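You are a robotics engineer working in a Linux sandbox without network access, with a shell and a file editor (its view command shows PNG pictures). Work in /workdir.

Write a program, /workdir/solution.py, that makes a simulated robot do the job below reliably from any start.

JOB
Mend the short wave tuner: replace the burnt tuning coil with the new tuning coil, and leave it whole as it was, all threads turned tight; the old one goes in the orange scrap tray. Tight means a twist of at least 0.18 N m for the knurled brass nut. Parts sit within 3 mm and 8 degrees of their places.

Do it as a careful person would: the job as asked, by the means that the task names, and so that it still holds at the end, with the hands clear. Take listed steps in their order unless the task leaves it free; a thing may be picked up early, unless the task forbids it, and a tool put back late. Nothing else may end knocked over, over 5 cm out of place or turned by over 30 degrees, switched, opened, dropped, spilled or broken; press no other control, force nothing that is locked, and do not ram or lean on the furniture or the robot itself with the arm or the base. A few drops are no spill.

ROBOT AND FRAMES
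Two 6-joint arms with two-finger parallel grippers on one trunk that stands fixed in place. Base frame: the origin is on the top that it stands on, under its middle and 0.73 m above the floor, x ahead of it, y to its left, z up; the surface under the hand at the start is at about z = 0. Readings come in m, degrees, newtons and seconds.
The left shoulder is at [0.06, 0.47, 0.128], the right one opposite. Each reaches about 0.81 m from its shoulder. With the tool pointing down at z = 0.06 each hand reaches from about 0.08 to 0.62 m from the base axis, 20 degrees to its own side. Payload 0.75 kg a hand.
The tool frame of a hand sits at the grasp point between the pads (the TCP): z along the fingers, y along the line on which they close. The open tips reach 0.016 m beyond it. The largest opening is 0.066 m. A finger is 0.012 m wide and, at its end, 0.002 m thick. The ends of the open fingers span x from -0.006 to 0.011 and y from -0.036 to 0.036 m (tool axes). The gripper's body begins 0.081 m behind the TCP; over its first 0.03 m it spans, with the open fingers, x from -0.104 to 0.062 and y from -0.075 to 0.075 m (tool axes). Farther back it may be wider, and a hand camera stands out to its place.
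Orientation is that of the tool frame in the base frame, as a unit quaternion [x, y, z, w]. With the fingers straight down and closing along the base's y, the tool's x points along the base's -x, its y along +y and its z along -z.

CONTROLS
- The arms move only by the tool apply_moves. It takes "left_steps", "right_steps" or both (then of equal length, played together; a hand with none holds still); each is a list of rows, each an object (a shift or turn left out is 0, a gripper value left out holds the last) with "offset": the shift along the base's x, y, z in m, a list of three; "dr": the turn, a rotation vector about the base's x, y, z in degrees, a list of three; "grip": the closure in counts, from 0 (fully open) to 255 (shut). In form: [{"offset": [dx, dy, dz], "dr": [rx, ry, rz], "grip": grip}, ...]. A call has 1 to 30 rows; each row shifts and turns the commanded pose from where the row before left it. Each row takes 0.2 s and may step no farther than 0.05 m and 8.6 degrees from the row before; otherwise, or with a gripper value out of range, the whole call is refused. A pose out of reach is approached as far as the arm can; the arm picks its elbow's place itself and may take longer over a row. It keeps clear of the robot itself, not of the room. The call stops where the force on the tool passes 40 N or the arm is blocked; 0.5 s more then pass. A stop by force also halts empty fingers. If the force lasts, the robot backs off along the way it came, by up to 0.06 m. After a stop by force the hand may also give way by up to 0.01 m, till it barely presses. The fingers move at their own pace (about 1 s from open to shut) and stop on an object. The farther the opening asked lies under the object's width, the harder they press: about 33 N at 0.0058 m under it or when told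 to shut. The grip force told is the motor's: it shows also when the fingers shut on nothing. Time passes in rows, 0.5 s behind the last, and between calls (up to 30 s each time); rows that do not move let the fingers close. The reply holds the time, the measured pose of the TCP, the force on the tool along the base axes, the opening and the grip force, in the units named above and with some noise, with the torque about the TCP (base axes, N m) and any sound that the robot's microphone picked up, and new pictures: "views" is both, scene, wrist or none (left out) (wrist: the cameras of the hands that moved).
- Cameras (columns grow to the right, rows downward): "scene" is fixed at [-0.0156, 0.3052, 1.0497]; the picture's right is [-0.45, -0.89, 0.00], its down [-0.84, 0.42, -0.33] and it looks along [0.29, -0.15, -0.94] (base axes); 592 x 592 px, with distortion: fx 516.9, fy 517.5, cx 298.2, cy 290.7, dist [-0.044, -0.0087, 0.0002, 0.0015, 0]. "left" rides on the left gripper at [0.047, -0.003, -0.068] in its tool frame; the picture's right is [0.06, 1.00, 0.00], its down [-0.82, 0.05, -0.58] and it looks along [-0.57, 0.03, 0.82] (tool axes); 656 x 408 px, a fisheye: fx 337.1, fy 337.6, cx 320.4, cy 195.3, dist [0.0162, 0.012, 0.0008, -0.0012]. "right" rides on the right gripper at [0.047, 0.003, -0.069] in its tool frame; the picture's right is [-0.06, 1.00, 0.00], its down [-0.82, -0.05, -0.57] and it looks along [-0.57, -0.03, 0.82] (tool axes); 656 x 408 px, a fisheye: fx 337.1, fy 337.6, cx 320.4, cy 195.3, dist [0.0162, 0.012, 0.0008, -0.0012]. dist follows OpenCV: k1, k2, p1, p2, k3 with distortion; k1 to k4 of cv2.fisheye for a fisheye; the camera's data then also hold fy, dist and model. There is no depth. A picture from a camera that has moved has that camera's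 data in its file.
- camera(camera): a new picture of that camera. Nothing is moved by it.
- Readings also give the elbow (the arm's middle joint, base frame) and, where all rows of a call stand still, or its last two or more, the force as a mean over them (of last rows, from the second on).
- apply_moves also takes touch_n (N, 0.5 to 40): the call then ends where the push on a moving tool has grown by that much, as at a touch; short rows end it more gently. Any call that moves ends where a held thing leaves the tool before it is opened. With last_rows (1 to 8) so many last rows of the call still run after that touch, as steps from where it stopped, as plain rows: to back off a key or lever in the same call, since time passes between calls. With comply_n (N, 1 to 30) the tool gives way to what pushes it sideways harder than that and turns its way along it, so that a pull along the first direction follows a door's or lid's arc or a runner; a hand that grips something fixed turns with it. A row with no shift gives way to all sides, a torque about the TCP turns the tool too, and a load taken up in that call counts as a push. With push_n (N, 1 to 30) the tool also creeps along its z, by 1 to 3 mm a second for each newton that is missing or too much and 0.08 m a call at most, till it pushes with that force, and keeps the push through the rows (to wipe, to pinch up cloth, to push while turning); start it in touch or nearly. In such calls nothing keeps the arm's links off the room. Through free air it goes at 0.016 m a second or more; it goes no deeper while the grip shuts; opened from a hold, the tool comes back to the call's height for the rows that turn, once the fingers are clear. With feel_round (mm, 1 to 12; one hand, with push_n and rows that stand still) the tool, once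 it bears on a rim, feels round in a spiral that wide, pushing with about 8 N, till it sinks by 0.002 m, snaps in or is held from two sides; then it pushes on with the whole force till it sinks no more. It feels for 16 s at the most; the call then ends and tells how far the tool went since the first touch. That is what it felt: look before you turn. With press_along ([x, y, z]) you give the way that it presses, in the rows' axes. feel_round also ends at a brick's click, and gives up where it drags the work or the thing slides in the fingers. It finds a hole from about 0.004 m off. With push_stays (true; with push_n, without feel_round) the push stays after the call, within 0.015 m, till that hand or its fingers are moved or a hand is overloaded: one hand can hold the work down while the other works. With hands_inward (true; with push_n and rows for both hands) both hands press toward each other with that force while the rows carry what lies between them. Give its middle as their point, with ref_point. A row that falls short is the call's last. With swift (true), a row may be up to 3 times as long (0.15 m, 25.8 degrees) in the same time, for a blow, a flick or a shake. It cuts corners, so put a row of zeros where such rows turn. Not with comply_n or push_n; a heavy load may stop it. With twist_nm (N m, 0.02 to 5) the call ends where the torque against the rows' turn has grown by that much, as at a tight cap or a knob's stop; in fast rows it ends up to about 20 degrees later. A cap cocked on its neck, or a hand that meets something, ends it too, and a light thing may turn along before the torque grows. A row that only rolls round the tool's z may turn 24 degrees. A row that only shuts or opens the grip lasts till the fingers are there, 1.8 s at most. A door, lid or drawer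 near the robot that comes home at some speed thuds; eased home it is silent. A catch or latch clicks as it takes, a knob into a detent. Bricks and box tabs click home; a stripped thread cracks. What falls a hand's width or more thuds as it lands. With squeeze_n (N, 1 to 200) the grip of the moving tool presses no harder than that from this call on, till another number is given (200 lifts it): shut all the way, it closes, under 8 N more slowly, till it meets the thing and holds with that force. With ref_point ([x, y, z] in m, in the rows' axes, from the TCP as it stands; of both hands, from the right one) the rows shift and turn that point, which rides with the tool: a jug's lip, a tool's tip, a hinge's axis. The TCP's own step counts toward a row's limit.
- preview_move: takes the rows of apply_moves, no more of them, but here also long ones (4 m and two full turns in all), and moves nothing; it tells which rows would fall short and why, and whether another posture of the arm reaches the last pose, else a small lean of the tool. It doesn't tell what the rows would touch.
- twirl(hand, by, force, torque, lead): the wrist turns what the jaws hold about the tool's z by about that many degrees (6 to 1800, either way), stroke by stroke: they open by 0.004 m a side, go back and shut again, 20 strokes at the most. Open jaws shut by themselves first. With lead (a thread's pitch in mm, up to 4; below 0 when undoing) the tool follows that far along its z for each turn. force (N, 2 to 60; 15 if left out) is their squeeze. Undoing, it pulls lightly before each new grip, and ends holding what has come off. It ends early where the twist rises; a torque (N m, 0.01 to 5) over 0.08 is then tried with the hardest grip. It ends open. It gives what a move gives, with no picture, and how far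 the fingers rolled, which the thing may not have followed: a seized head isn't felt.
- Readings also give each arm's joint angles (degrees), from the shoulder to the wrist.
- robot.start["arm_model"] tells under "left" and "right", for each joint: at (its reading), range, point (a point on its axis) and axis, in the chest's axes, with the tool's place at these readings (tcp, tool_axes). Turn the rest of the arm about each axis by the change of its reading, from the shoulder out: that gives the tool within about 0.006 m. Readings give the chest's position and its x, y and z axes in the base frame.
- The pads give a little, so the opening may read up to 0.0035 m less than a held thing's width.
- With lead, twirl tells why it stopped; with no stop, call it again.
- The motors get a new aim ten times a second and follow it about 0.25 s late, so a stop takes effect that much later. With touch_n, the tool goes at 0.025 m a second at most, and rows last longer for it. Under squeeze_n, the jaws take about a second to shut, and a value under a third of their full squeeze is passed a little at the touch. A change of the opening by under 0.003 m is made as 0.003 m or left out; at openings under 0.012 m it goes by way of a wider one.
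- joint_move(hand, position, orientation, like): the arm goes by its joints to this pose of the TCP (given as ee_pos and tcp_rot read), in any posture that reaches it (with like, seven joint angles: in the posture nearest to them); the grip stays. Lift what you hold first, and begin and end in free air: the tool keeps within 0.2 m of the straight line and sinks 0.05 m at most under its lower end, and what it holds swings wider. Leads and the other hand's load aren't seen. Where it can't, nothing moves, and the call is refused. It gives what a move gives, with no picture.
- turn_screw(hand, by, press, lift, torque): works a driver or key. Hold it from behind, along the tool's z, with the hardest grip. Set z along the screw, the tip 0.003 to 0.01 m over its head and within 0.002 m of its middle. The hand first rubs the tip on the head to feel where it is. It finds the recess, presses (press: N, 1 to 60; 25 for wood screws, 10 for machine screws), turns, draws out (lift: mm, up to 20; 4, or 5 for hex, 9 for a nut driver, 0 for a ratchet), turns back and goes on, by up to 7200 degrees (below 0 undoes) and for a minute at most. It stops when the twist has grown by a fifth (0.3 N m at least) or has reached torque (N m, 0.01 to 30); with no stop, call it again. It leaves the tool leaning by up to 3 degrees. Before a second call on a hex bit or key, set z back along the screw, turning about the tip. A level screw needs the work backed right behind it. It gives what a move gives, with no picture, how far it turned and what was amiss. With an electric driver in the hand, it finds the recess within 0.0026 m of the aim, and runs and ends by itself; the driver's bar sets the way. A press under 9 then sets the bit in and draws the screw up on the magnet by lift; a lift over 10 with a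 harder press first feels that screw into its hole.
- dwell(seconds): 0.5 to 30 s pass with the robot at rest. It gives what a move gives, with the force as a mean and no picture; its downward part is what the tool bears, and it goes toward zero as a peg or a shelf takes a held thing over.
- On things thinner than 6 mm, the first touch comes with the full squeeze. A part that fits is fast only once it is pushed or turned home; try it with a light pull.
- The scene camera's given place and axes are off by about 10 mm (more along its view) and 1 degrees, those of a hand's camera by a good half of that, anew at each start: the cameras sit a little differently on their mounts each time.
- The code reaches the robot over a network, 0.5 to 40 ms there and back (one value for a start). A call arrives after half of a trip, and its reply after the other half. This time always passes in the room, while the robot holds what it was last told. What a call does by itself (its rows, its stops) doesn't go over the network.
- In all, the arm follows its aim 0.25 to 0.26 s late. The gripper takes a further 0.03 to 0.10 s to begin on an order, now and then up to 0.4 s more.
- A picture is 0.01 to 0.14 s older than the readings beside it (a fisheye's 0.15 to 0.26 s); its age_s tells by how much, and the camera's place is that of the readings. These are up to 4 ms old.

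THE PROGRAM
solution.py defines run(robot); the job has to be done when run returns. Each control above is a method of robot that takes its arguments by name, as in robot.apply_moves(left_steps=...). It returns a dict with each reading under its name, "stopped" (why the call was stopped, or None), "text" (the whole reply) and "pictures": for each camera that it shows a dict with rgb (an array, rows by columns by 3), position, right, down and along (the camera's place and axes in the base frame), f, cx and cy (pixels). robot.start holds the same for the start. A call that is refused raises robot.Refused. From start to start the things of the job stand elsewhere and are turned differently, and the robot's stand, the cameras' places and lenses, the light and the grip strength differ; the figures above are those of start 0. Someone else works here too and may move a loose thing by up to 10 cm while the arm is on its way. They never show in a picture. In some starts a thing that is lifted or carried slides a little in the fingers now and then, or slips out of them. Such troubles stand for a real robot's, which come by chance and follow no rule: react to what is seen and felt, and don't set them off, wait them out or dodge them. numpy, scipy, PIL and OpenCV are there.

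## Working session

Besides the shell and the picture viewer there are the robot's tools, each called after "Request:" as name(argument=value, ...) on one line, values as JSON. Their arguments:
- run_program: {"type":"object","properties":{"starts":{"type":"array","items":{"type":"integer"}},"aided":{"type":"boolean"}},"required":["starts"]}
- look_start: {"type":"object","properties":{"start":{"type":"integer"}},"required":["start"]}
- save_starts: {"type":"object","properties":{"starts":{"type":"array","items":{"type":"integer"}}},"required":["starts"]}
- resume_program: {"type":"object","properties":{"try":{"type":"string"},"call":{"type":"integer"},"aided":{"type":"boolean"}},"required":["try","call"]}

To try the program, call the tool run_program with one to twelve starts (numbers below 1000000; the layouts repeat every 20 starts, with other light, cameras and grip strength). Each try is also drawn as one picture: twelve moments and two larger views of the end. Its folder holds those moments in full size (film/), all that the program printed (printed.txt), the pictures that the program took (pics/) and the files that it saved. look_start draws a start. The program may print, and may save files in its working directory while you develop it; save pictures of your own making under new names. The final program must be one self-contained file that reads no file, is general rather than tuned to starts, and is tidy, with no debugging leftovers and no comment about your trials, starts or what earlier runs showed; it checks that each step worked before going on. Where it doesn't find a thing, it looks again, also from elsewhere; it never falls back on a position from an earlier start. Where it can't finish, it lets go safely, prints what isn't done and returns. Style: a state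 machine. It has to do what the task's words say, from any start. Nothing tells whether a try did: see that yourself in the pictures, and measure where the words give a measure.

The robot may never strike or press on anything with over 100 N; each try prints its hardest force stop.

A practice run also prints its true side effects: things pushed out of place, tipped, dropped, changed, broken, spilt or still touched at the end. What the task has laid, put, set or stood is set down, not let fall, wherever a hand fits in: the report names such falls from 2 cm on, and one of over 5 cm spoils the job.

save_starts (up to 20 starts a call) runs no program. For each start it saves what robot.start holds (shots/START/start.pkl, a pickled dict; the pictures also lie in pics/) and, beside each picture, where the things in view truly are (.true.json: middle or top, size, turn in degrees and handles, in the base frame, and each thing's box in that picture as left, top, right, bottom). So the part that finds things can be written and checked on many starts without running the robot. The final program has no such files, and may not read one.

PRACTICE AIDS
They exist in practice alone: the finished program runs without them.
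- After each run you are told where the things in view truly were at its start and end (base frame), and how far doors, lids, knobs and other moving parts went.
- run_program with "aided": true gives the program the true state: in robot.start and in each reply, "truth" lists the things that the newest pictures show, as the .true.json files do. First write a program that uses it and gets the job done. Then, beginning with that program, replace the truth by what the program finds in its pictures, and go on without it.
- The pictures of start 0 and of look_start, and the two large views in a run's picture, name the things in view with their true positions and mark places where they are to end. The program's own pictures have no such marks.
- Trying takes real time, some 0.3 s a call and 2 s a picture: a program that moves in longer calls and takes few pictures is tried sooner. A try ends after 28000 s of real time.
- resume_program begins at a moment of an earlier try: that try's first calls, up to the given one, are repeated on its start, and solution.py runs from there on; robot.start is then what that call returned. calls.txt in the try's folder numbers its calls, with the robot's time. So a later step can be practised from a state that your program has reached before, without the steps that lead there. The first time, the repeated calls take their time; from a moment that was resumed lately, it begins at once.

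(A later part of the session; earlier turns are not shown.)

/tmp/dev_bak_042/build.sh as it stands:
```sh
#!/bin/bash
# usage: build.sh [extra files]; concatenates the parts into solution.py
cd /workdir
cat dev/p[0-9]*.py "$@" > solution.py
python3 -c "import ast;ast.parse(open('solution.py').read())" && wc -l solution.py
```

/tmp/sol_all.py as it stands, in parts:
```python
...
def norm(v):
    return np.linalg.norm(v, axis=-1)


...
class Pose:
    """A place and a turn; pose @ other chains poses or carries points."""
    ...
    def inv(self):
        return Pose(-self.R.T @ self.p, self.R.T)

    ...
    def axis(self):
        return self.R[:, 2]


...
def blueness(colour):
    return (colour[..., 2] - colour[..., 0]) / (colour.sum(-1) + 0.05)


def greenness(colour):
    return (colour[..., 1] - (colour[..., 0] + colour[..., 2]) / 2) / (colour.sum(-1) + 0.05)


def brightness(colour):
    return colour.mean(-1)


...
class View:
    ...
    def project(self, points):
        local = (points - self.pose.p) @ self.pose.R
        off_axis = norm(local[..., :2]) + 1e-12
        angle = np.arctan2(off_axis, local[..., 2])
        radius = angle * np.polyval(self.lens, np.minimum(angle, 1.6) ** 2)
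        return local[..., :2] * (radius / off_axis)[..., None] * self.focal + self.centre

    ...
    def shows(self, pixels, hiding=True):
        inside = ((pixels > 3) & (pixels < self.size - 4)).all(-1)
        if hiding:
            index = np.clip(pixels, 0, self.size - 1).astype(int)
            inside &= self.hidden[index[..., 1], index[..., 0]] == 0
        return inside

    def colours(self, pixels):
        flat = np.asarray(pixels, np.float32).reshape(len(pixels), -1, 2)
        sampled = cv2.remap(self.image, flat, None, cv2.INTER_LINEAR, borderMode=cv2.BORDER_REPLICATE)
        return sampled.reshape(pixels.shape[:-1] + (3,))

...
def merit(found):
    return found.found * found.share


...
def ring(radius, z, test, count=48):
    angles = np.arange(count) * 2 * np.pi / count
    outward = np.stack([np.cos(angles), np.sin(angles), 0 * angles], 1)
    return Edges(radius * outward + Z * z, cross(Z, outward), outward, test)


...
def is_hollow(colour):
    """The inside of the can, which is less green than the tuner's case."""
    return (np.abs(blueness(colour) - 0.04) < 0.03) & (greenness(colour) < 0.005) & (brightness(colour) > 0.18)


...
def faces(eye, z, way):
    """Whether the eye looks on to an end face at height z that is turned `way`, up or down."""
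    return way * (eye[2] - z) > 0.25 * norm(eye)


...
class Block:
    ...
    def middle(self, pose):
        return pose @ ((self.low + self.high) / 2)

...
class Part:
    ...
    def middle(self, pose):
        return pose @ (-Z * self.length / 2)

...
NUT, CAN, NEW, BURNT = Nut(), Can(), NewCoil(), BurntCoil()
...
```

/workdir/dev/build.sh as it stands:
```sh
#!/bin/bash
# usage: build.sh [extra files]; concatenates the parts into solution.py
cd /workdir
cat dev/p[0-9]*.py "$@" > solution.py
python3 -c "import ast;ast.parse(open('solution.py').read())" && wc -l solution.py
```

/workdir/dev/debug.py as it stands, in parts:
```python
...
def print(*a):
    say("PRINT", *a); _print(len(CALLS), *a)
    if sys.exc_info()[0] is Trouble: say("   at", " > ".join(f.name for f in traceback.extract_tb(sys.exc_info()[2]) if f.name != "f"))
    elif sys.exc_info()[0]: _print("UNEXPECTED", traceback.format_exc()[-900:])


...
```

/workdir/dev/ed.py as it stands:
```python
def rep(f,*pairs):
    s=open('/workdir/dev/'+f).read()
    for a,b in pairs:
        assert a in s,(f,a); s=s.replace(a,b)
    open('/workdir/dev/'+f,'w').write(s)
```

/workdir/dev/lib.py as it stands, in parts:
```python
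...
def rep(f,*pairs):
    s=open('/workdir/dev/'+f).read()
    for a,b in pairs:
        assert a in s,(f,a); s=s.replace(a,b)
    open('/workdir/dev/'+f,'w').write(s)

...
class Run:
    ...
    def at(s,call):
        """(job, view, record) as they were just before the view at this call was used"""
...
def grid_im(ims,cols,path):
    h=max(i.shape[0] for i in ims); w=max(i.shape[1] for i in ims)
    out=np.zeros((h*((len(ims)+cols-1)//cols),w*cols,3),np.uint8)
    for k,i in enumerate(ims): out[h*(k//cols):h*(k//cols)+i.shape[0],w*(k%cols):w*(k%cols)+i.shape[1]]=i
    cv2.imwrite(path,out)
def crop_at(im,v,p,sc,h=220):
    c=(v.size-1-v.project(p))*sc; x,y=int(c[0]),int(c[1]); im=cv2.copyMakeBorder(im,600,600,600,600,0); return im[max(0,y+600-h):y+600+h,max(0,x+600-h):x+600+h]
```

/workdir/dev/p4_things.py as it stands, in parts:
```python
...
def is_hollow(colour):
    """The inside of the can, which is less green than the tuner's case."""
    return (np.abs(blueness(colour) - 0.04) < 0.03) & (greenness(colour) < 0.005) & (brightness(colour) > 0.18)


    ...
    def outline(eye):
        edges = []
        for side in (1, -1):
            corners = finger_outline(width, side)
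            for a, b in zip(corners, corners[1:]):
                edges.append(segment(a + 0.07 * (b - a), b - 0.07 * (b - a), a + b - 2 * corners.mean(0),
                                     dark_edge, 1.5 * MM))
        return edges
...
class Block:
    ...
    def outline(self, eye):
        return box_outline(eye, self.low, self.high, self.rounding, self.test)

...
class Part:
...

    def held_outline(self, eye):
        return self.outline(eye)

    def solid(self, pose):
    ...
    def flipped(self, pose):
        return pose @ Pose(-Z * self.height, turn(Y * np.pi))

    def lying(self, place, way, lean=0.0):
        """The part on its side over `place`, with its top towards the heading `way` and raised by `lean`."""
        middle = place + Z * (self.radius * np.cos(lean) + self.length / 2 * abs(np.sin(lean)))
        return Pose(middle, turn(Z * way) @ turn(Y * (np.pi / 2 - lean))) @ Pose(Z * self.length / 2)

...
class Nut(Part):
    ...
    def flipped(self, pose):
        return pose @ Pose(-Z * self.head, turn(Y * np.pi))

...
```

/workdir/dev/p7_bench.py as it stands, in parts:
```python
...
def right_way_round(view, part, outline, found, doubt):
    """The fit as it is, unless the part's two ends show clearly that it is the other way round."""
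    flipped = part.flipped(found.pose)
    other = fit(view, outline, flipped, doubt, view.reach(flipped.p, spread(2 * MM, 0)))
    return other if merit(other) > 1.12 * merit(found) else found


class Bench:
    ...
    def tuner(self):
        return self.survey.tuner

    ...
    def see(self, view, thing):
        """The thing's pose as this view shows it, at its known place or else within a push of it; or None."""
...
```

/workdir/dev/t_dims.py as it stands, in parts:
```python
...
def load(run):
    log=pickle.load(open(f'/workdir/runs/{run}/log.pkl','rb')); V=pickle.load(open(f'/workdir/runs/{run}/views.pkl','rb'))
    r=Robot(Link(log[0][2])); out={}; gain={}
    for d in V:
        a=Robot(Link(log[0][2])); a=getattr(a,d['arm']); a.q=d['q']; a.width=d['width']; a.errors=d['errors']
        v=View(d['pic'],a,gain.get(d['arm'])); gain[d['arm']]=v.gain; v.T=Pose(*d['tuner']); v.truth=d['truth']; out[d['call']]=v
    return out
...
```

View /tmp/g.png

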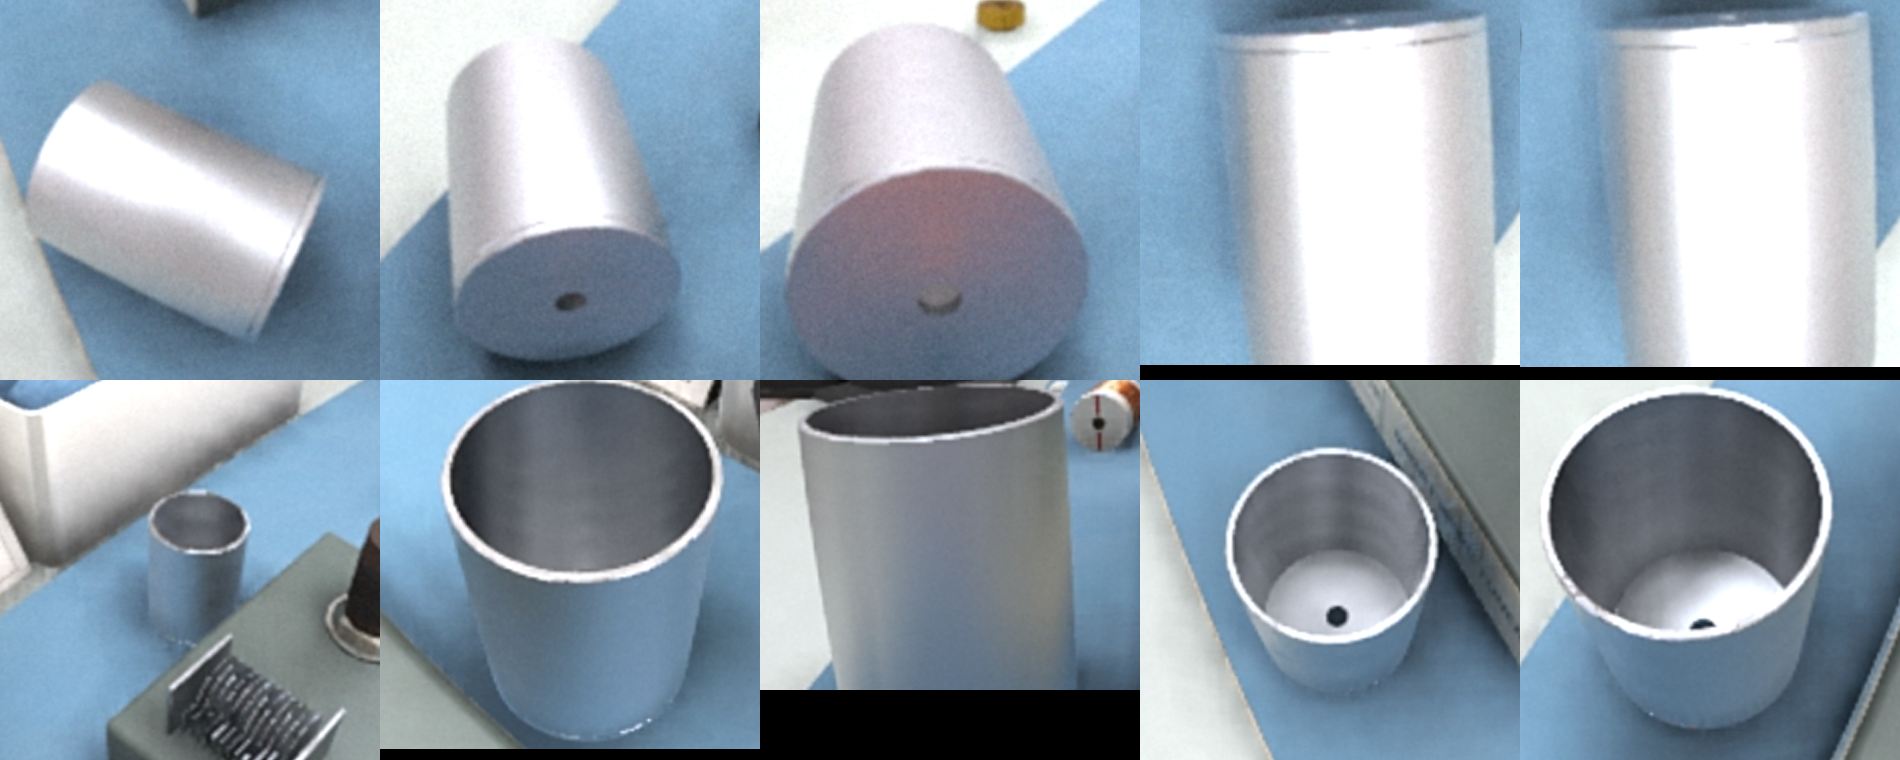

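```bash
cd /workdir/dev; export PYTHONPATH=.:$PYTHONPATH; cat > t_face.py <<'E'
"""colours of the can's end face that the camera looks on, over all recorded views"""
from lib import *
import multiprocessing as mp,os
cv2.setNumThreads(1)
def work(run):
    try: R=Run(run)
    except Exception: return []
    out=[]; last=None
    for k,v in enumerate(R.views[:-1]):
        t=[x for x in v['truth'] or [] if x['name']=='screening can' and 'centre' in x]
        nxt=R.views[k+1]
        if v['held'] or not t or v['call']<20 or 'can' not in nxt['places']: continue
        pose=Pose(*nxt['places']['can'])
        if 'can' in v['places'] and np.allclose(v['places']['can'][0],pose.p): continue
        if norm(CAN.middle(pose)-t[0]['centre'])>0.015: continue
        tilt=t[0]['tilt']; kind='stand' if tilt<20 else 'inv' if tilt>160 else 'lie' if 80<tilt<100 else None
        if kind is None: continue
        job,view,_=R.at(v['call'])
        eye=pose.inv()@view.pose.p
        z=0.0 if eye[2]>0 else -CAN.height
        look=(eye[2]-z)*(1 if eye[2]>0 else -1)/norm(eye-Z*z)
        if look<0.1: continue
        px=view.project(pose@np.vstack([ring(r*CAN.radius,z,None,24).points for r in (0.4,0.6,0.8)]))
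        ok=view.shows(px)
        if ok.mean()<0.4: continue
        col=view.colours(px[ok])
        im=np.clip(view.image[:,:,::-1]*255,0,255).astype(np.uint8)[::-1,::-1].copy()
        h=int(0.045*337/norm(eye-Z*z))
        out.append(dict(run=run,call=v['call'],kind=kind,look=look,col=col,said='top' if z==0 else 'mouth',im=cv2.resize(crop_at(im,view,pose@(Z*z),1,h),(96,96))))
    return out
runs=sorted(d.split('/')[-2] for d in glob.glob('/workdir/runs/0[234]*/views.pkl'))
with mp.Pool(2) as P: res=sum(P.map(work,runs,1),[])
pickle.dump(res,open('/tmp/faces.pkl','wb')); print(len(res),{k:sum(r['kind']==k for r in res) for k in('stand','inv','lie')})
E
time timeout 570 python3 t_face.py
```

```text
391 {'stand': 310, 'inv': 33, 'lie': 48}
real	0m17.405s
user	0m18.462s
sys	0m4.472s
```

```bash
cd /workdir/dev; export PYTHONPATH=.:$PYTHONPATH; cat > /tmp/t_h.py <<'E'
from lib import *
res=pickle.load(open('/tmp/faces.pkl','rb'))
for r in res:
    c=r['col']; r['b']=np.median(brightness(c)); r['bl']=np.median(blueness(c)); r['g']=np.median(greenness(c))
    r['dark']=np.percentile(brightness(c),15)
    r['s']=(is_hollow(c)&(brightness(c)<0.6)|(brightness(c)<=0.18)).mean()
for k in ('stand','inv'):
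    x=[r for r in res if r['kind']==k]
    for f in ('b','dark','bl','g','s'): print(k,f,np.percentile([r[f] for r in x],[0,2,10,50,90,98,100])*100)
def tile(r):
    im=r['im'].copy(); im=cv2.resize(im,(150,150)); cv2.putText(im,f"{r['s']:.2f} b{r['b']:.2f} l{r['look']:.1f}",(2,12),0,.42,(0,0,255),1,cv2.LINE_AA); cv2.putText(im,r['kind']+' '+r['said'],(2,146),0,.42,(0,0,255),1,cv2.LINE_AA); return im
lie=sorted([r for r in res if r['kind']=='lie'],key=lambda r:r['s'])
st=sorted([r for r in res if r['kind']=='stand'],key=lambda r:-r['s'])[:12]
inv=sorted([r for r in res if r['kind']=='inv'],key=lambda r:r['s'])[:12]
grid_im([tile(r) for r in lie+st+inv],12,'/tmp/h.png')
E
python3 /tmp/t_h.py
```

```text
stand b [ 63.79  70.08  83.73 106.27 116.23 121.77 125.72]
stand dark [ 52.38  65.23  78.23  98.1  113.52 118.95 122.79]
stand bl [-1.27 -0.48  0.11  1.51  3.37  4.41  8.83]
stand g [-0.9  -0.69 -0.6  -0.33  0.18  0.46  0.88]
stand s [0.   0.   0.   0.   0.   0.   1.82]
inv b [27.48 30.46 35.43 42.16 50.17 59.96 64.73]
inv dark [24.11 24.23 28.89 37.22 44.   50.13 54.82]
inv bl [1.62 2.19 3.22 4.07 4.37 4.5  4.52]
inv g [-0.81 -0.77 -0.57 -0.5  -0.44 -0.39 -0.36]
inv s [ 36.11  45.89  74.7   93.06 100.   100.   100.  ]
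```

View /tmp/h.png

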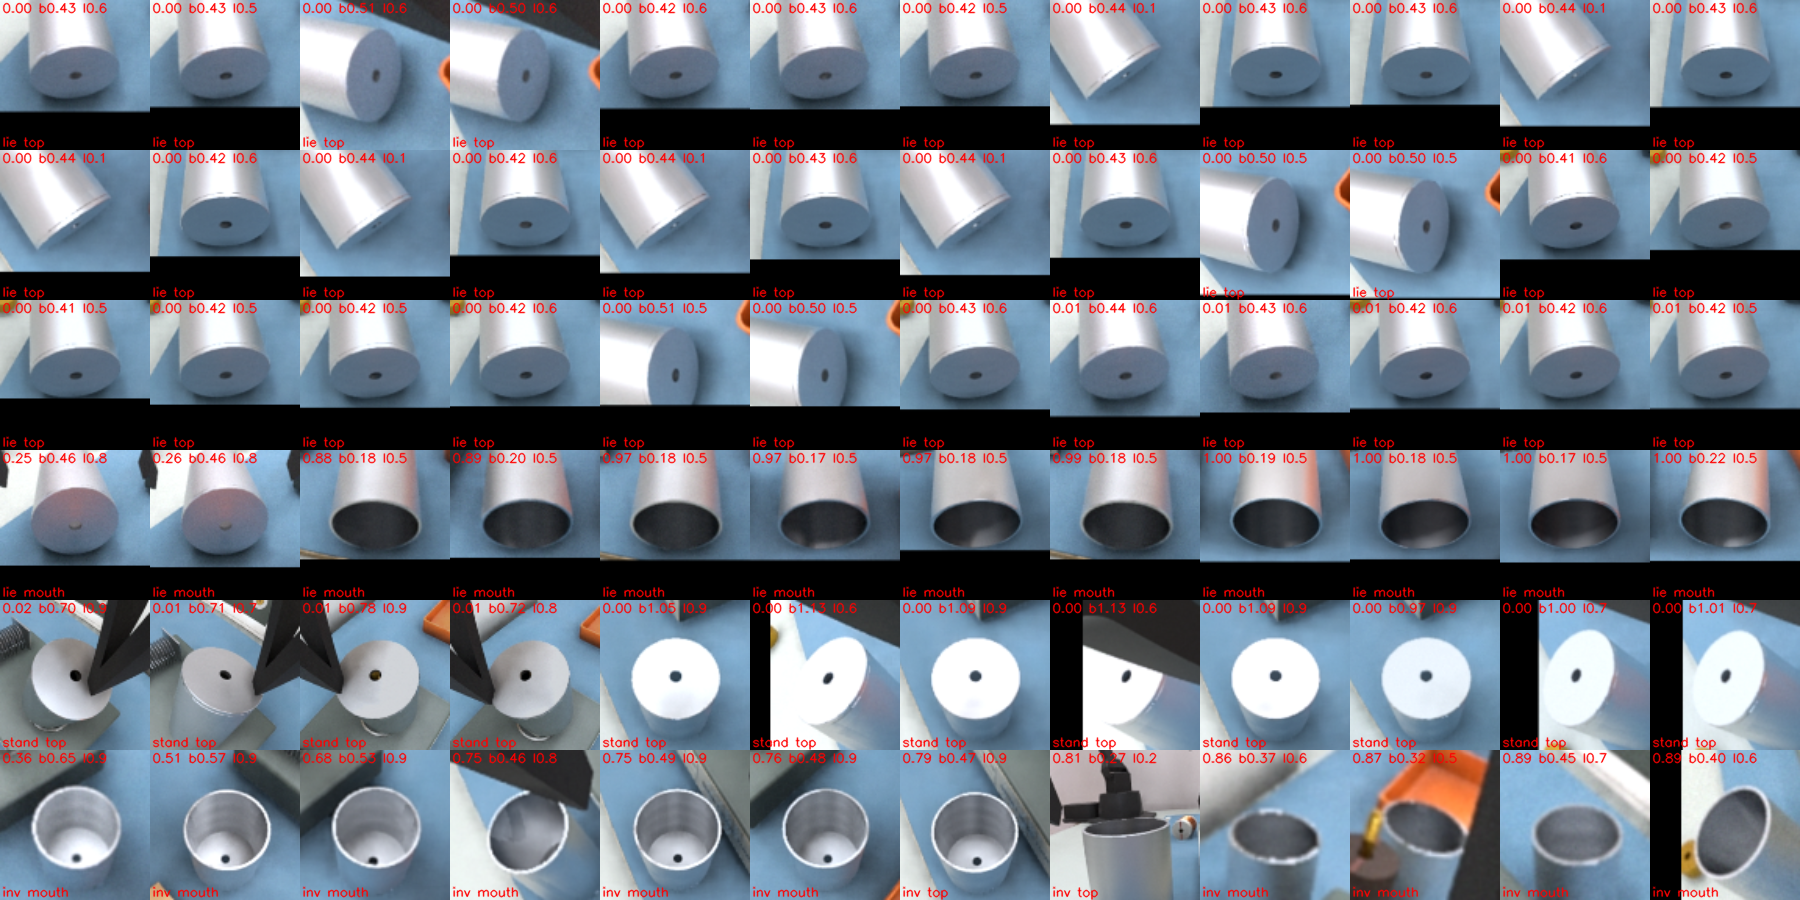

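```bash
cd /workdir/dev; export PYTHONPATH=.:$PYTHONPATH; cat > /tmp/t_i.py <<'E'
from lib import *
res=pickle.load(open('/tmp/faces.pkl','rb'))
for name,f in (('dim',lambda c,u:brightness(c)<0.32+0.28*u),('dim&hollow',lambda c,u:(brightness(c)<0.32+0.28*u)&(is_hollow(c)|(brightness(c)<0.25))),
               ('dim&bluish',lambda c,u:(brightness(c)<0.32+0.28*u)&(np.abs(blueness(c)-0.04)<0.04))):
    for k in ('stand','inv','lie'):
        s=np.sort([f(r['col'],k!='lie').mean() for r in res if r['kind']==k])
        print(name,k,s[-8:] if k=='stand' else s[:6] if k=='inv' else s[34:42])
E
python3 /tmp/t_i.py
```

```text
dim stand [0.03 0.05 0.07 0.1  0.13 0.16 0.23 0.35]
dim inv [0.36 0.57 0.68 0.75 0.78 0.79]
dim lie [0.   0.   0.   0.   0.85 0.9  0.9  0.94]
dim&hollow stand [0.   0.   0.   0.   0.01 0.01 0.01 0.02]
dim&hollow inv [0.36 0.53 0.68 0.75 0.75 0.78]
dim&hollow lie [0.   0.   0.   0.   0.83 0.9  0.9  0.94]
dim&bluish stand [0.   0.01 0.01 0.02 0.02 0.03 0.05 0.09]
dim&bluish inv [0.36 0.56 0.68 0.75 0.76 0.79]
dim&bluish lie [0.   0.   0.   0.   0.83 0.85 0.88 0.92]
```

```bash
cd /workdir/dev; export PYTHONPATH=.:$PYTHONPATH; python3 - <<'E'
from ed import rep
rep('p4_things.py',
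('''    return (np.abs(blueness(colour) - 0.04) < 0.03) & (greenness(colour) < 0.005) & (brightness(colour) > 0.18)
''','''    return (np.abs(blueness(colour) - 0.04) < 0.035) & (greenness(colour) < 0.005) & (brightness(colour) < 0.6)
'''),
('''    def lying(self, place, way, lean=0.0):
''','''    def is_reversed(self, view, found, flipped):
        """Whether the view shows clearly that of two fits, end for end, the second is the right one."""
        return merit(flipped) > 1.12 * merit(found)

    def lying(self, place, way, lean=0.0):
'''),
('''    def held_outline(self, eye):
        return self.outline(eye, mirror_edge)
''','''    def is_reversed(self, view, found, flipped):
        """The ends have the same outline, but the top mirrors the lamps or the board, and the mouth is dim."""
        eye = found.pose.inv() @ view.pose.p
        z, way = (0.0, 1) if eye[2] > 0 else (-self.height, -1)
        face = np.vstack([ring(share * self.radius, z, None, 24).points for share in (0.4, 0.6, 0.8)])
        pixels = view.project(found.pose @ face)
        shown, colours = view.shows(pixels), view.colours(pixels)
        if not faces(eye, z, way) or shown.mean() < 0.4:
            return False
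        dim = is_hollow(colours) & (brightness(colours) < 0.32 + 0.28 * abs(found.pose.axis[2]))
        return (dim[shown].mean() > 0.2) == (way > 0)

    def held_outline(self, eye):
        return self.outline(eye, mirror_edge)
'''))
rep('p7_bench.py',("    return other if merit(other) > 1.12 * merit(found) else found\n","    return other if part.is_reversed(view, found, other) else found\n"))
E
cat > /tmp/t_i.py <<'E'
from lib import *
res=pickle.load(open('/tmp/faces.pkl','rb'))
f=lambda c,u:(brightness(c)<0.32+0.28*u)&is_hollow(c)
for k in ('stand','inv','lie'):
    s=np.sort([f(r['col'],k!='lie').mean() for r in res if r['kind']==k])
    print(k,s[-8:] if k=='stand' else s[:6] if k=='inv' else s[34:42])
for run,calls in (('044_start200',(772,775,778,798,808)),('044_start202',(324,328,594,621,624))):
    R=Run(run)
    for c in calls:
      o=[]
      for flip in (0,1):
        job,view,v=R.at(c); b=job.bench; b.board=np.array([[0.2,b.tuner.p[1]-0.4],[0.53,b.tuner.p[1]+0.48]])
        if flip and CAN in b.places: b.places[CAN]=CAN.flipped(b.places[CAN])
        p=b.see(view,CAN); o.append(p and p.axis)
      print(run,c,o)
E
python3 /tmp/t_i.py; python3 t_inv.py 042_start219 044_start219 044_start202 044_start200 | grep -v True
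```

```text
stand [0.   0.   0.   0.01 0.01 0.02 0.02 0.04]
inv [0.36 0.56 0.68 0.75 0.76 0.79]
lie [0.   0.   0.   0.   0.81 0.81 0.82 0.83]
044_start200 772 [array([ 0.6 , -0.8 ,  0.01]), array([-0.6 ,  0.8 , -0.01])]
044_start200 775 [array([ 0.6 , -0.8 ,  0.01]), array([ 0.6 , -0.8 ,  0.01])]
044_start200 778 [array([ 0.6, -0.8,  0. ]), array([ 0.6, -0.8,  0. ])]
044_start200 798 [array([ 0.58, -0.81, -0.07]), array([-0.58,  0.81,  0.07])]
044_start200 808 [array([ 0.6 , -0.8 ,  0.01]), array([-0.6,  0.8, -0. ])]
044_start202 324 [array([-0.02, -0.01, -1.  ]), array([-0.02, -0.01, -1.  ])]
044_start202 328 [array([ 0.03,  0.01, -1.  ]), array([ 0.03, -0.01, -1.  ])]
044_start202 594 [array([ 0.  , -0.02, -1.  ]), array([-0.  ,  0.01,  1.  ])]
044_start202 621 [array([-0.03,  0.08, -1.  ]), array([-0.03,  0.04, -1.  ])]
044_start202 624 [array([ 0.02,  0.  , -1.  ]), array([-0.01,  0.05, -1.  ])]
042_start219 297 tilt 180 dist 0.27 False None None
042_start219 310 tilt 180 dist 0.32 False None None
042_start219 314 tilt 180 dist 0.44 False None None
042_start219 333 tilt 180 dist 0.27 False None None
042_start219 336 tilt 180 dist 0.38 False None None
042_start219 346 tilt 180 dist 0.32 False None None
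042_start219 350 tilt 180 dist 0.44 False None None
042_start219 354 tilt 180 dist 0.41 False None None
042_start219 369 tilt 180 dist 0.27 False None None
042_start219 403 tilt 180 dist 0.3 False [11.2   5.64  2.03] 175
042_start219 406 tilt 180 dist 0.26 False None None
042_start219 413 tilt 180 dist 0.35 False [51.13 35.07 -5.28] 88
042_start219 419 tilt 180 dist 0.28 False None None
042_start219 450 tilt 180 dist 0.3 False [11.68  4.79  2.08] 175
042_start219 453 tilt 180 dist 0.26 False None None
042_start219 460 tilt 180 dist 0.35 False [54.78 36.81 -7.73] 89
042_start219 463 tilt 180 dist 0.26 False None None
042_start219 466 tilt 180 dist 0.28 False None None
042_start219 24 of 42 171 s
044_start219 285 tilt 180 dist 0.16 False [ 3.33 -0.54  0.38] 1
044_start219 378 tilt 180 dist 0.42 False None None
044_start219 382 tilt 180 dist 0.15 False [6.49 2.41 2.46] 6
044_start219 452 tilt 180 dist 0.14 False None None
044_start219 521 tilt 180 dist 0.14 False None None
044_start219 5 of 10 34 s
044_start202 336 tilt 180 dist 0.15 False [ 2.24 -8.01  2.74] 7
044_start202 443 tilt 180 dist 0.15 False None None
044_start202 510 tilt 180 dist 0.44 False None None
044_start202 517 tilt 180 dist 0.16 False None None
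044_start202 591 tilt 180 dist 0.31 False None None
044_start202 594 tilt 180 dist 0.15 False None None
044_start202 602 tilt 180 dist 0.29 False [10.91 12.53  0.79] 178
044_start202 612 tilt 180 dist 0.29 False None None
044_start202 13 of 21 70 s
044_start200 248 tilt 180 dist 0.16 False None None
044_start200 377 tilt 180 dist 0.15 False [-3.47 -0.24  1.62] 4
044_start200 502 tilt 180 dist 0.17 False [-7.3  -0.91  0.83] 2
044_start200 572 tilt 180 dist 0.32 False None None
044_start200 5 of 9 37 s
```

```bash
cd /workdir/dev; export PYTHONPATH=.:$PYTHONPATH; timeout 560 python3 t_false.py can 2 036_start201 036_start204 036_start206 036_start209 037_start210 037_start213 037_start215 037_start218 044_start219 044_start200; cd ..; dev/build.sh dev/debug.py dev/x12.py
```

```text
('can', 'inv', 'ok') 3 [0.62 0.64 0.72]
('can', 'inv', 'turned') 2 044_start219:382(61/0.54) 044_start200:377(55/0.57)
('can', 'lie', 'none') 3 044_start219:410(0/0.0) 044_start219:416(0/0.0) 044_start200:285(0/0.0)
('can', 'lie', 'ok') 22 [0.64 0.71 0.82]
('can', 'out', 'none') 74 
('can', 'out', 'ok') 4 [0.62 0.63 0.68]
('can', 'stand', 'ok') 32 [0.68 0.72 0.77]
247 s
2459 solution.py
```

Request:
run_program(starts=[215,207,203], aided=true)

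```text
start 215: the program ran to its end; ended at 1793 s after 1296 calls; force stops 0; side effects: none; picture: runs/045_start215/film.png
truly, at the start (base frame, m): screening can middle [0.345, -0.09, 0.092], turned -90.0 degrees; new tuning coil middle [0.329, 0.136, 0.026], turned -114.0 degrees; knurled brass nut middle [0.345, -0.09, 0.134], turned -90.0 degrees; orange scrap tray top [0.345, -0.33, 0.014], turned -90.0 degrees; tuner case middle [0.345, -0.05, 0.076], turned -90.0 degrees; tuner repair board middle [0.365, -0.05, 0.01], turned -90.0 degrees; orange scrap tray middle [0.345, -0.33, 0.025], turned -90.0 degrees; tuner leaflet middle [0.645, 0.178, 0.133], turned -90.0 degrees; blue antistatic t-shirt middle [0.635, -0.168, 0.049], its own corners (two of the hem, then the upper outer ends) [[0.543, -0.176, 0.01], [0.645, -0.148, 0.007], [0.554, -0.296, 0.017], [0.567, -0.108, 0.006]], the middle of its top edge [0.743, -0.199, 0.01], 12% lying open
truly, at the end (base frame, m): screening can middle [0.345, -0.092, 0.092], turned 32.0 degrees; knurled brass nut middle [0.345, -0.091, 0.134], turned -78.0 degrees; burnt tuning coil middle [0.341, -0.331, 0.03], turned 179.0 degrees; orange scrap tray top [0.345, -0.331, 0.014], turned -90.0 degrees; orange scrap tray middle [0.345, -0.331, 0.025], turned -90.0 degrees; black measuring lead middle [0.461, 0.422, 0.002]; red measuring lead middle [0.461, 0.475, 0.002]; yellow measuring lead middle [0.462, -0.522, 0.002]; blue measuring lead middle [0.461, -0.575, 0.002]; black test plug middle [0.592, 0.408, 0.007], turned -90.0 degrees; black test plug middle [0.592, 0.436, 0.007], turned -90.0 degrees; red test plug middle [0.592, 0.461, 0.007], turned -90.0 degrees; red test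 plug middle [0.592, 0.489, 0.007], turned -90.0 degrees; yellow test plug middle [0.592, -0.508, 0.007], turned -90.0 degrees; yellow test plug middle [0.592, -0.536, 0.007], turned -90.0 degrees; tuner case middle [0.345, -0.051, 0.076], turned -90.0 degrees
224 Trouble in pulling the burnt coil out of its socket: the right hand cannot put the can down as it holds it
275 MISCHIEF (0.099, 0.024)
282 Trouble in taking off the can: the can is not where it was
289 Trouble in taking off the can: the can is not where it was
354 MISCHIEF (0.099, -0.04)
432 MISCHIEF (0.0, -0.1)
446 Trouble in taking off the can: the can is not where it was
501 Trouble in pulling the burnt coil out of its socket: the can has left the fingers
533 MISCHIEF (-0.099, 0.0)
788 Trouble in putting the nut on the rod: the nut has left the fingers
860 Trouble in putting the nut on the rod: the nut is not where it was
880 Trouble in putting the nut on the rod: the nut has left the fingers
1288 After 6.2 turns the nut took 0.30 N m, and 0.32 in a new grip.
1296 The tuner is mended.

start 207: the program ran to its end; ended at 1694 s after 1278 calls; force stops 0; side effects: none; picture: runs/045_start207/film.png
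truly, at the start (base frame, m): screening can middle [0.345, 0.01, 0.092], turned -90.0 degrees; new tuning coil middle [0.346, 0.378, 0.026], turned 179.0 degrees; knurled brass nut middle [0.345, 0.01, 0.134], turned -90.0 degrees; orange scrap tray top [0.345, -0.23, 0.014], turned -90.0 degrees; tuner case middle [0.345, 0.05, 0.076], turned -90.0 degrees; tuner repair board middle [0.365, 0.05, 0.01], turned -90.0 degrees; orange scrap tray middle [0.345, -0.23, 0.025], turned -90.0 degrees; tuner leaflet middle [0.645, 0.278, 0.133], turned -90.0 degrees; blue antistatic t-shirt middle [0.635, -0.068, 0.049], its own corners (two of the hem, then the upper outer ends) [[0.543, -0.076, 0.01], [0.645, -0.048, 0.007], [0.554, -0.196, 0.017], [0.567, -0.008, 0.006]], the middle of its top edge [0.743, -0.099, 0.01], 12% lying open; washing basket middle [0.643, -0.09, 0.06], turned -90.0 degrees
truly, at the end (base frame, m): screening can middle [0.344, 0.01, 0.092], turned 61.0 degrees; knurled brass nut middle [0.343, 0.011, 0.134], turned -85.0 degrees; burnt tuning coil middle [0.344, -0.229, 0.03], turned -1.0 degrees; orange scrap tray top [0.345, -0.23, 0.014], turned -90.0 degrees; orange scrap tray middle [0.345, -0.23, 0.025], turned -90.0 degrees; yellow measuring lead middle [0.462, -0.422, 0.002]; blue measuring lead middle [0.461, -0.475, 0.002]; black measuring lead middle [0.461, 0.522, 0.002]; red measuring lead middle [0.461, 0.575, 0.002]; yellow test plug middle [0.592, -0.408, 0.007], turned -90.0 degrees; yellow test plug middle [0.592, -0.436, 0.007], turned -90.0 degrees; blue test plug middle [0.592, -0.461, 0.007], turned -90.0 degrees; blue test plug middle [0.592, -0.489, 0.007], turned -90.0 degrees; tuner case middle [0.343, 0.051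, 0.076], turned -90.0 degrees; black test plug middle [0.592, 0.508, 0.007], turned -90.0 degrees; black test plug middle [0.592, 0.536, 0.007], turned -90.0 degrees
271 MISCHIEF skipped (0.099, 0.024)
363 MISCHIEF (0.099, -0.04)
443 MISCHIEF (0.0, -0.1)
451 Trouble in taking off the can: the can is not where it was
459 Trouble in taking off the can: the can is not where it was
533 MISCHIEF (-0.099, 0.0)
1270 After 6.1 turns the nut took 0.28 N m, and 0.29 in a new grip.
1278 The tuner is mended.

start 203: the program ran to its end; ended at 2564 s after 1914 calls; force stops 0; side effects: none; picture: runs/045_start203/film.png
truly, at the start (base frame, m): screening can middle [0.345, -0.04, 0.092], turned -90.0 degrees; new tuning coil middle [0.256, 0.197, 0.026], turned -177.0 degrees; knurled brass nut middle [0.345, -0.04, 0.134], turned -90.0 degrees; orange scrap tray top [0.345, -0.28, 0.014], turned -90.0 degrees; tuner case middle [0.345, 0.0, 0.076], turned -90.0 degrees; tuner repair board middle [0.365, 0.0, 0.01], turned -90.0 degrees; orange scrap tray middle [0.345, -0.28, 0.025], turned -90.0 degrees; tuner leaflet middle [0.645, 0.228, 0.133], turned -90.0 degrees; blue antistatic t-shirt middle [0.635, -0.118, 0.049], its own corners (two of the hem, then the upper outer ends) [[0.543, -0.126, 0.01], [0.645, -0.098, 0.007], [0.554, -0.246, 0.017], [0.567, -0.058, 0.006]], the middle of its top edge [0.743, -0.149, 0.01], 12% lying open; washing basket middle [0.643, -0.14, 0.06], turned -90.0 degrees
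truly, at the end (base frame, m): screening can middle [0.344, -0.04, 0.092], turned 89.0 degrees; new tuning coil middle [0.345, -0.04, 0.088], turned 90.0 degrees; knurled brass nut middle [0.345, -0.04, 0.134], turned 147.0 degrees; burnt tuning coil middle [0.348, -0.281, 0.03], turned 180.0 degrees; orange scrap tray top [0.345, -0.281, 0.014], turned -90.0 degrees; orange scrap tray middle [0.345, -0.281, 0.025], turned -90.0 degrees; black measuring lead middle [0.461, 0.472, 0.002]; yellow measuring lead middle [0.462, -0.472, 0.002]; red measuring lead middle [0.461, 0.525, 0.002]; blue measuring lead middle [0.461, -0.525, 0.002]; black test plug middle [0.592, 0.458, 0.007], turned -90.0 degrees; black test plug middle [0.592, 0.486, 0.007], turned -90.0 degrees; yellow test plug middle [0.592, -0.458, 0.007], turned -90.0 degrees; red test plug middle [0.592, 0.511, 0.007], turned -90.0 degrees; yellow test plug middle [0.592, -0.486, 0.007], turned -90.0 degrees; blue test plug middle [0.592, -0.511, 0.007], turned -90.0 degrees
139 Trouble in taking off the nut: the nut has left the fingers
278 Trouble in pulling the burnt coil out of its socket: the right hand has no free way to where it has to go
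UNEXPECTED Traceback (most recent call last):
  File "solution.py", line 1964, in run
    state, in_a_row = state(), 0
                      ~~~~~^^
  File "solution.py", line 2455, in mischief
    job.take(CAN, plan); job.lift(plan.arm); job.set_down(plan.arm, targets)
                                             ~~~~~~~~~~~~^^^^^^^^^^^^^^^^^^^
  File "solution.py", line 1872, in set_down
    self.travel(arm, pose @ arm.held.grasp + Z * 0.045)
    ~~~~~~~~~~~^^^^^^^^^^^^^^^^^^^^^^^^^^^^^^^^^^^^^^^^
  File "solution.py", line 1621, in travel
    raise NoWay(f"the {arm.name} hand has no free way to where it has to go")
<run_path>.NoWay: the right hand has no free way to where it has to go

302 Trouble in pulling the burnt coil out of its socket: the can is not where it was
310 Trouble in pulling the burnt coil out of its socket: the can is not where it was
317 Trouble in pulling the burnt coil out of its socket: the can is not where it was
324 Trouble in pulling the burnt coil out of its socket: the can is not where it was
378 MISCHIEF (0.099, 0.024)
450 MISCHIEF (0.099, -0.04)
457 Trouble in taking off the can: the can is not where it was
464 Trouble in taking off the can: the can is not where it was
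542 MISCHIEF (0.0, -0.1)
1083 Trouble in taking off the can: the can has left the fingers
1246 MISCHIEF (-0.099, 0.0)
1906 After 6.0 turns the nut took 0.31 N m, and 0.33 in a new grip.
1914 The tuner is mended.
```

```bash
cd /workdir; f() { dev/L $1 $2 $3 150 | grep "see can\|plan can\|PRINT\|hold\|lowered"; echo; }; f 045_start215 275 300; f 045_start215 432 456; f 045_start207 443 470; f 045_start203 278 335; f 045_start203 450 475
```

```text
 275 PRINT MISCHIEF (0.099, 0.024)
 279   see can 79/0.70 [447.7 -74.   10.6]  err [ 3.5 -9.1  0.6] tilt 179/180
 279 plan can None
 279 plan can ('left', 140, array([ 49.9,  45.8,  58.5,  23.1,  43.1, 140.7]))
 282   see can 60/0.59 [447.4 -71.   83.8]  err [ 0.6 -8.2  2. ] tilt 5/180
 282 PRINT Trouble in taking off the can: the can is not where it was
 286   see can 68/0.65 [444.8 -75.9  12.3]  err [ 0.5 -8.6  2.3] tilt 176/180
 286 plan can None
 286 plan can ('right', 125, array([ 33.1,  26.2, 100.1,  76.5,  35.5,  75.5]))
 289   see can 68/0.49 [446.3 -68.5  83.2]  err [ 1.6 -5.2  1.2] tilt 3/180
 289 PRINT Trouble in taking off the can: the can is not where it was
 293   see can 93/0.72 [448.4 -69.2  10.3]  err [ 2.9 -4.4  0.3] tilt 179/180
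 293 plan can None
 293 plan can ('right', 125, array([31.6, 28.3, 99.6, 83.8, 39.8, 64.8]))
 296   see can 65/0.60 [445.9 -67.1  11. ]  err [ 1.  -3.5  1. ] tilt 178/180

 432 PRINT MISCHIEF (0.0, -0.1)
 436   see can 0/0.00 None  
 439   see can 0/0.00 None  
 442   see can 68/0.60 [ 346.6 -195.1   10.6]  err [ 1.3 -2.7  0.6] tilt 179/180
 442 plan can None
 442 plan can ('right', 125, array([ 68. ,  15.2, 122.6, -65.5,  60.9, -52.2]))
 446   see can 64/0.46 [ 346.4 -195.9   82.9]  err [ 0.2 -3.3  0.9] tilt 2/180
 446 PRINT Trouble in taking off the can: the can is not where it was
 450   see can 61/0.48 [ 352.8 -195.3   12.3]  err [ 4.7 -2.5  2.1] tilt 175/180
 450 plan can None
 450 plan can ('right', -125, array([  23.7,   32.9,   87.6,   42.6,   94.3, -143.6]))
 453   see can 30/0.70 [ 349.2 -197.9   11.3]  err [ 2.5 -4.5  1.2] tilt 177/180

 443 PRINT MISCHIEF (0.0, -0.1)
 447   see can 73/0.71 [342.9 -88.6  12.9]  err [2.9 4.1 2.9] tilt 179/180
 447 plan can None
 447 plan can ('left', 125, array([ 77. ,  44.4,  68.9, -59.7,  53.9, -86.4]))
 451   see can 64/0.46 [348.8 -85.2  82.3]  err [9.2 8.1 0.3] tilt 1/180
 451 PRINT Trouble in taking off the can: the can is not where it was
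 455   see can 98/0.77 [343.5 -88.9  12.6]  err [3.3 3.8 2.6] tilt 180/180
 455 plan can None
 455 plan can ('left', 125, array([ 77. ,  44.5,  69.1, -60.2,  53.7, -85.8]))
 459   see can 70/0.51 [348.9 -85.4  82.5]  err [9.4 8.1 0.5] tilt 1/180
 459 PRINT Trouble in taking off the can: the can is not where it was
 463   see can 100/0.79 [343.5 -89.   12.6]  err [3.4 3.8 2.6] tilt 180/180
 463 plan can None
 463 plan can ('right', -125, array([ 73.6,  29.1,  97.6, -60.8,  71.2, 123.6]))
 466   see can 31/0.67 [343.2 -90.1  10.7]  err [2.2 3.2 0.7] tilt 178/180

 278   hold True 8 70/0.74 change [41.1 -2.4 40.4  1.7 48.5  1.7] err [6.6 4.9 2.4] tilt 139/140
 278 PRINT Trouble in pulling the burnt coil out of its socket: the right hand has no free way to where it has to go
 284   hold True 8 72/0.77 change [ 0.8 -0.1 -2.4  0.   0.4  0. ] err [6.3 3.4 4. ] tilt 139/140
 288   hold True 3 85/0.91 change [0.  0.  0.2 0.  0.1 0. ] err [4.5 4.1 2.9] tilt 180/179
 291 lowered 2.8 r w 52.6 up 7.1 tw -0.02 load [ -31.2 -115.1   12.8]
 297   see can 87/0.67 [ 319.9 -147.8   10.3]  err [6.2 5.9 0.3] tilt 179/180
 297 plan can ('left', 140, array([  75.3,   53.2,   43.6,  -30.9,   57.7, -121.4]))
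 302   see can 11/0.09 None  
 302 PRINT Trouble in pulling the burnt coil out of its socket: the can is not where it was
 307   see can 66/0.59 [ 397.2 -134.5   10.1]  err [10.   8.4  0.1] tilt 180/180
 307 plan can ('right', 155, array([34.7, 26.3, 88.5, 25.1, 67.7, 81.2]))
 310   see can 48/0.51 [ 393.3 -136.8   82.3]  err [6.1 6.4 0.3] tilt 1/180
 310 PRINT Trouble in pulling the burnt coil out of its socket: the can is not where it was
 314   see can 66/0.67 [ 391.9 -137.4   14.4]  err [4.9 5.3 4.4] tilt 180/180
 314 plan can ('right', 155, array([34.5, 24.9, 90.1, 25.6, 67.5, 81.1]))
 317   see can 64/0.68 [ 393.1 -137.6   84.7]  err [6.6 5.6 2.7] tilt 1/180
 317 PRINT Trouble in pulling the burnt coil out of its socket: the can is not where it was
 321   see can 68/0.68 [ 392.1 -137.7   14.7]  err [4.9 5.3 4.7] tilt 180/180
 321 plan can ('right', 155, array([ 56.2,  25.1,  89.7, -30. ,  68. , -83.9]))
 324   see can 65/0.69 [ 392.4 -137.8   83.9]  err [5.5 5.3 1.9] tilt 0/180
 324 PRINT Trouble in pulling the burnt coil out of its socket: the can is not where it was

 450 PRINT MISCHIEF (0.099, -0.04)
 454   see can 64/0.57 [445.  -71.8  10.9]  err [3.7 7.9 0.9] tilt 178/180
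 454 plan can None
 454 plan can ('right', 140, array([ 42.3,  22.3, 101.8,  32.3,  20.7, 130.8]))
 457   see can 64/0.54 [445.  -72.7  83.5]  err [4.7 9.5 1.5] tilt 4/180
 457 PRINT Trouble in taking off the can: the can is not where it was
 461   see can 66/0.53 [444.3 -67.3  12.2]  err [4.3 9.6 2.1] tilt 175/180
 461 plan can None
 461 plan can ('right', 140, array([36.4, 25.5, 98. , 54.1, 35.1, 97.1]))
 464   see can 60/0.48 [444.7 -72.3  83.3]  err [4.7 9.6 1.3] tilt 3/180
 464 PRINT Trouble in taking off the can: the can is not where it was
 468   see can 69/0.54 [444.2 -68.5  11.8]  err [4.3 9.  1.7] tilt 176/180
 468 plan can None
 468 plan can ('right', -140, array([ 40.8,  22.7, 102.2,  44.3,  22.2, -59.5]))
 471   see can 66/0.78 [445.1 -74.   11.7]  err [4.8 5.9 1.7] tilt 179/180
```

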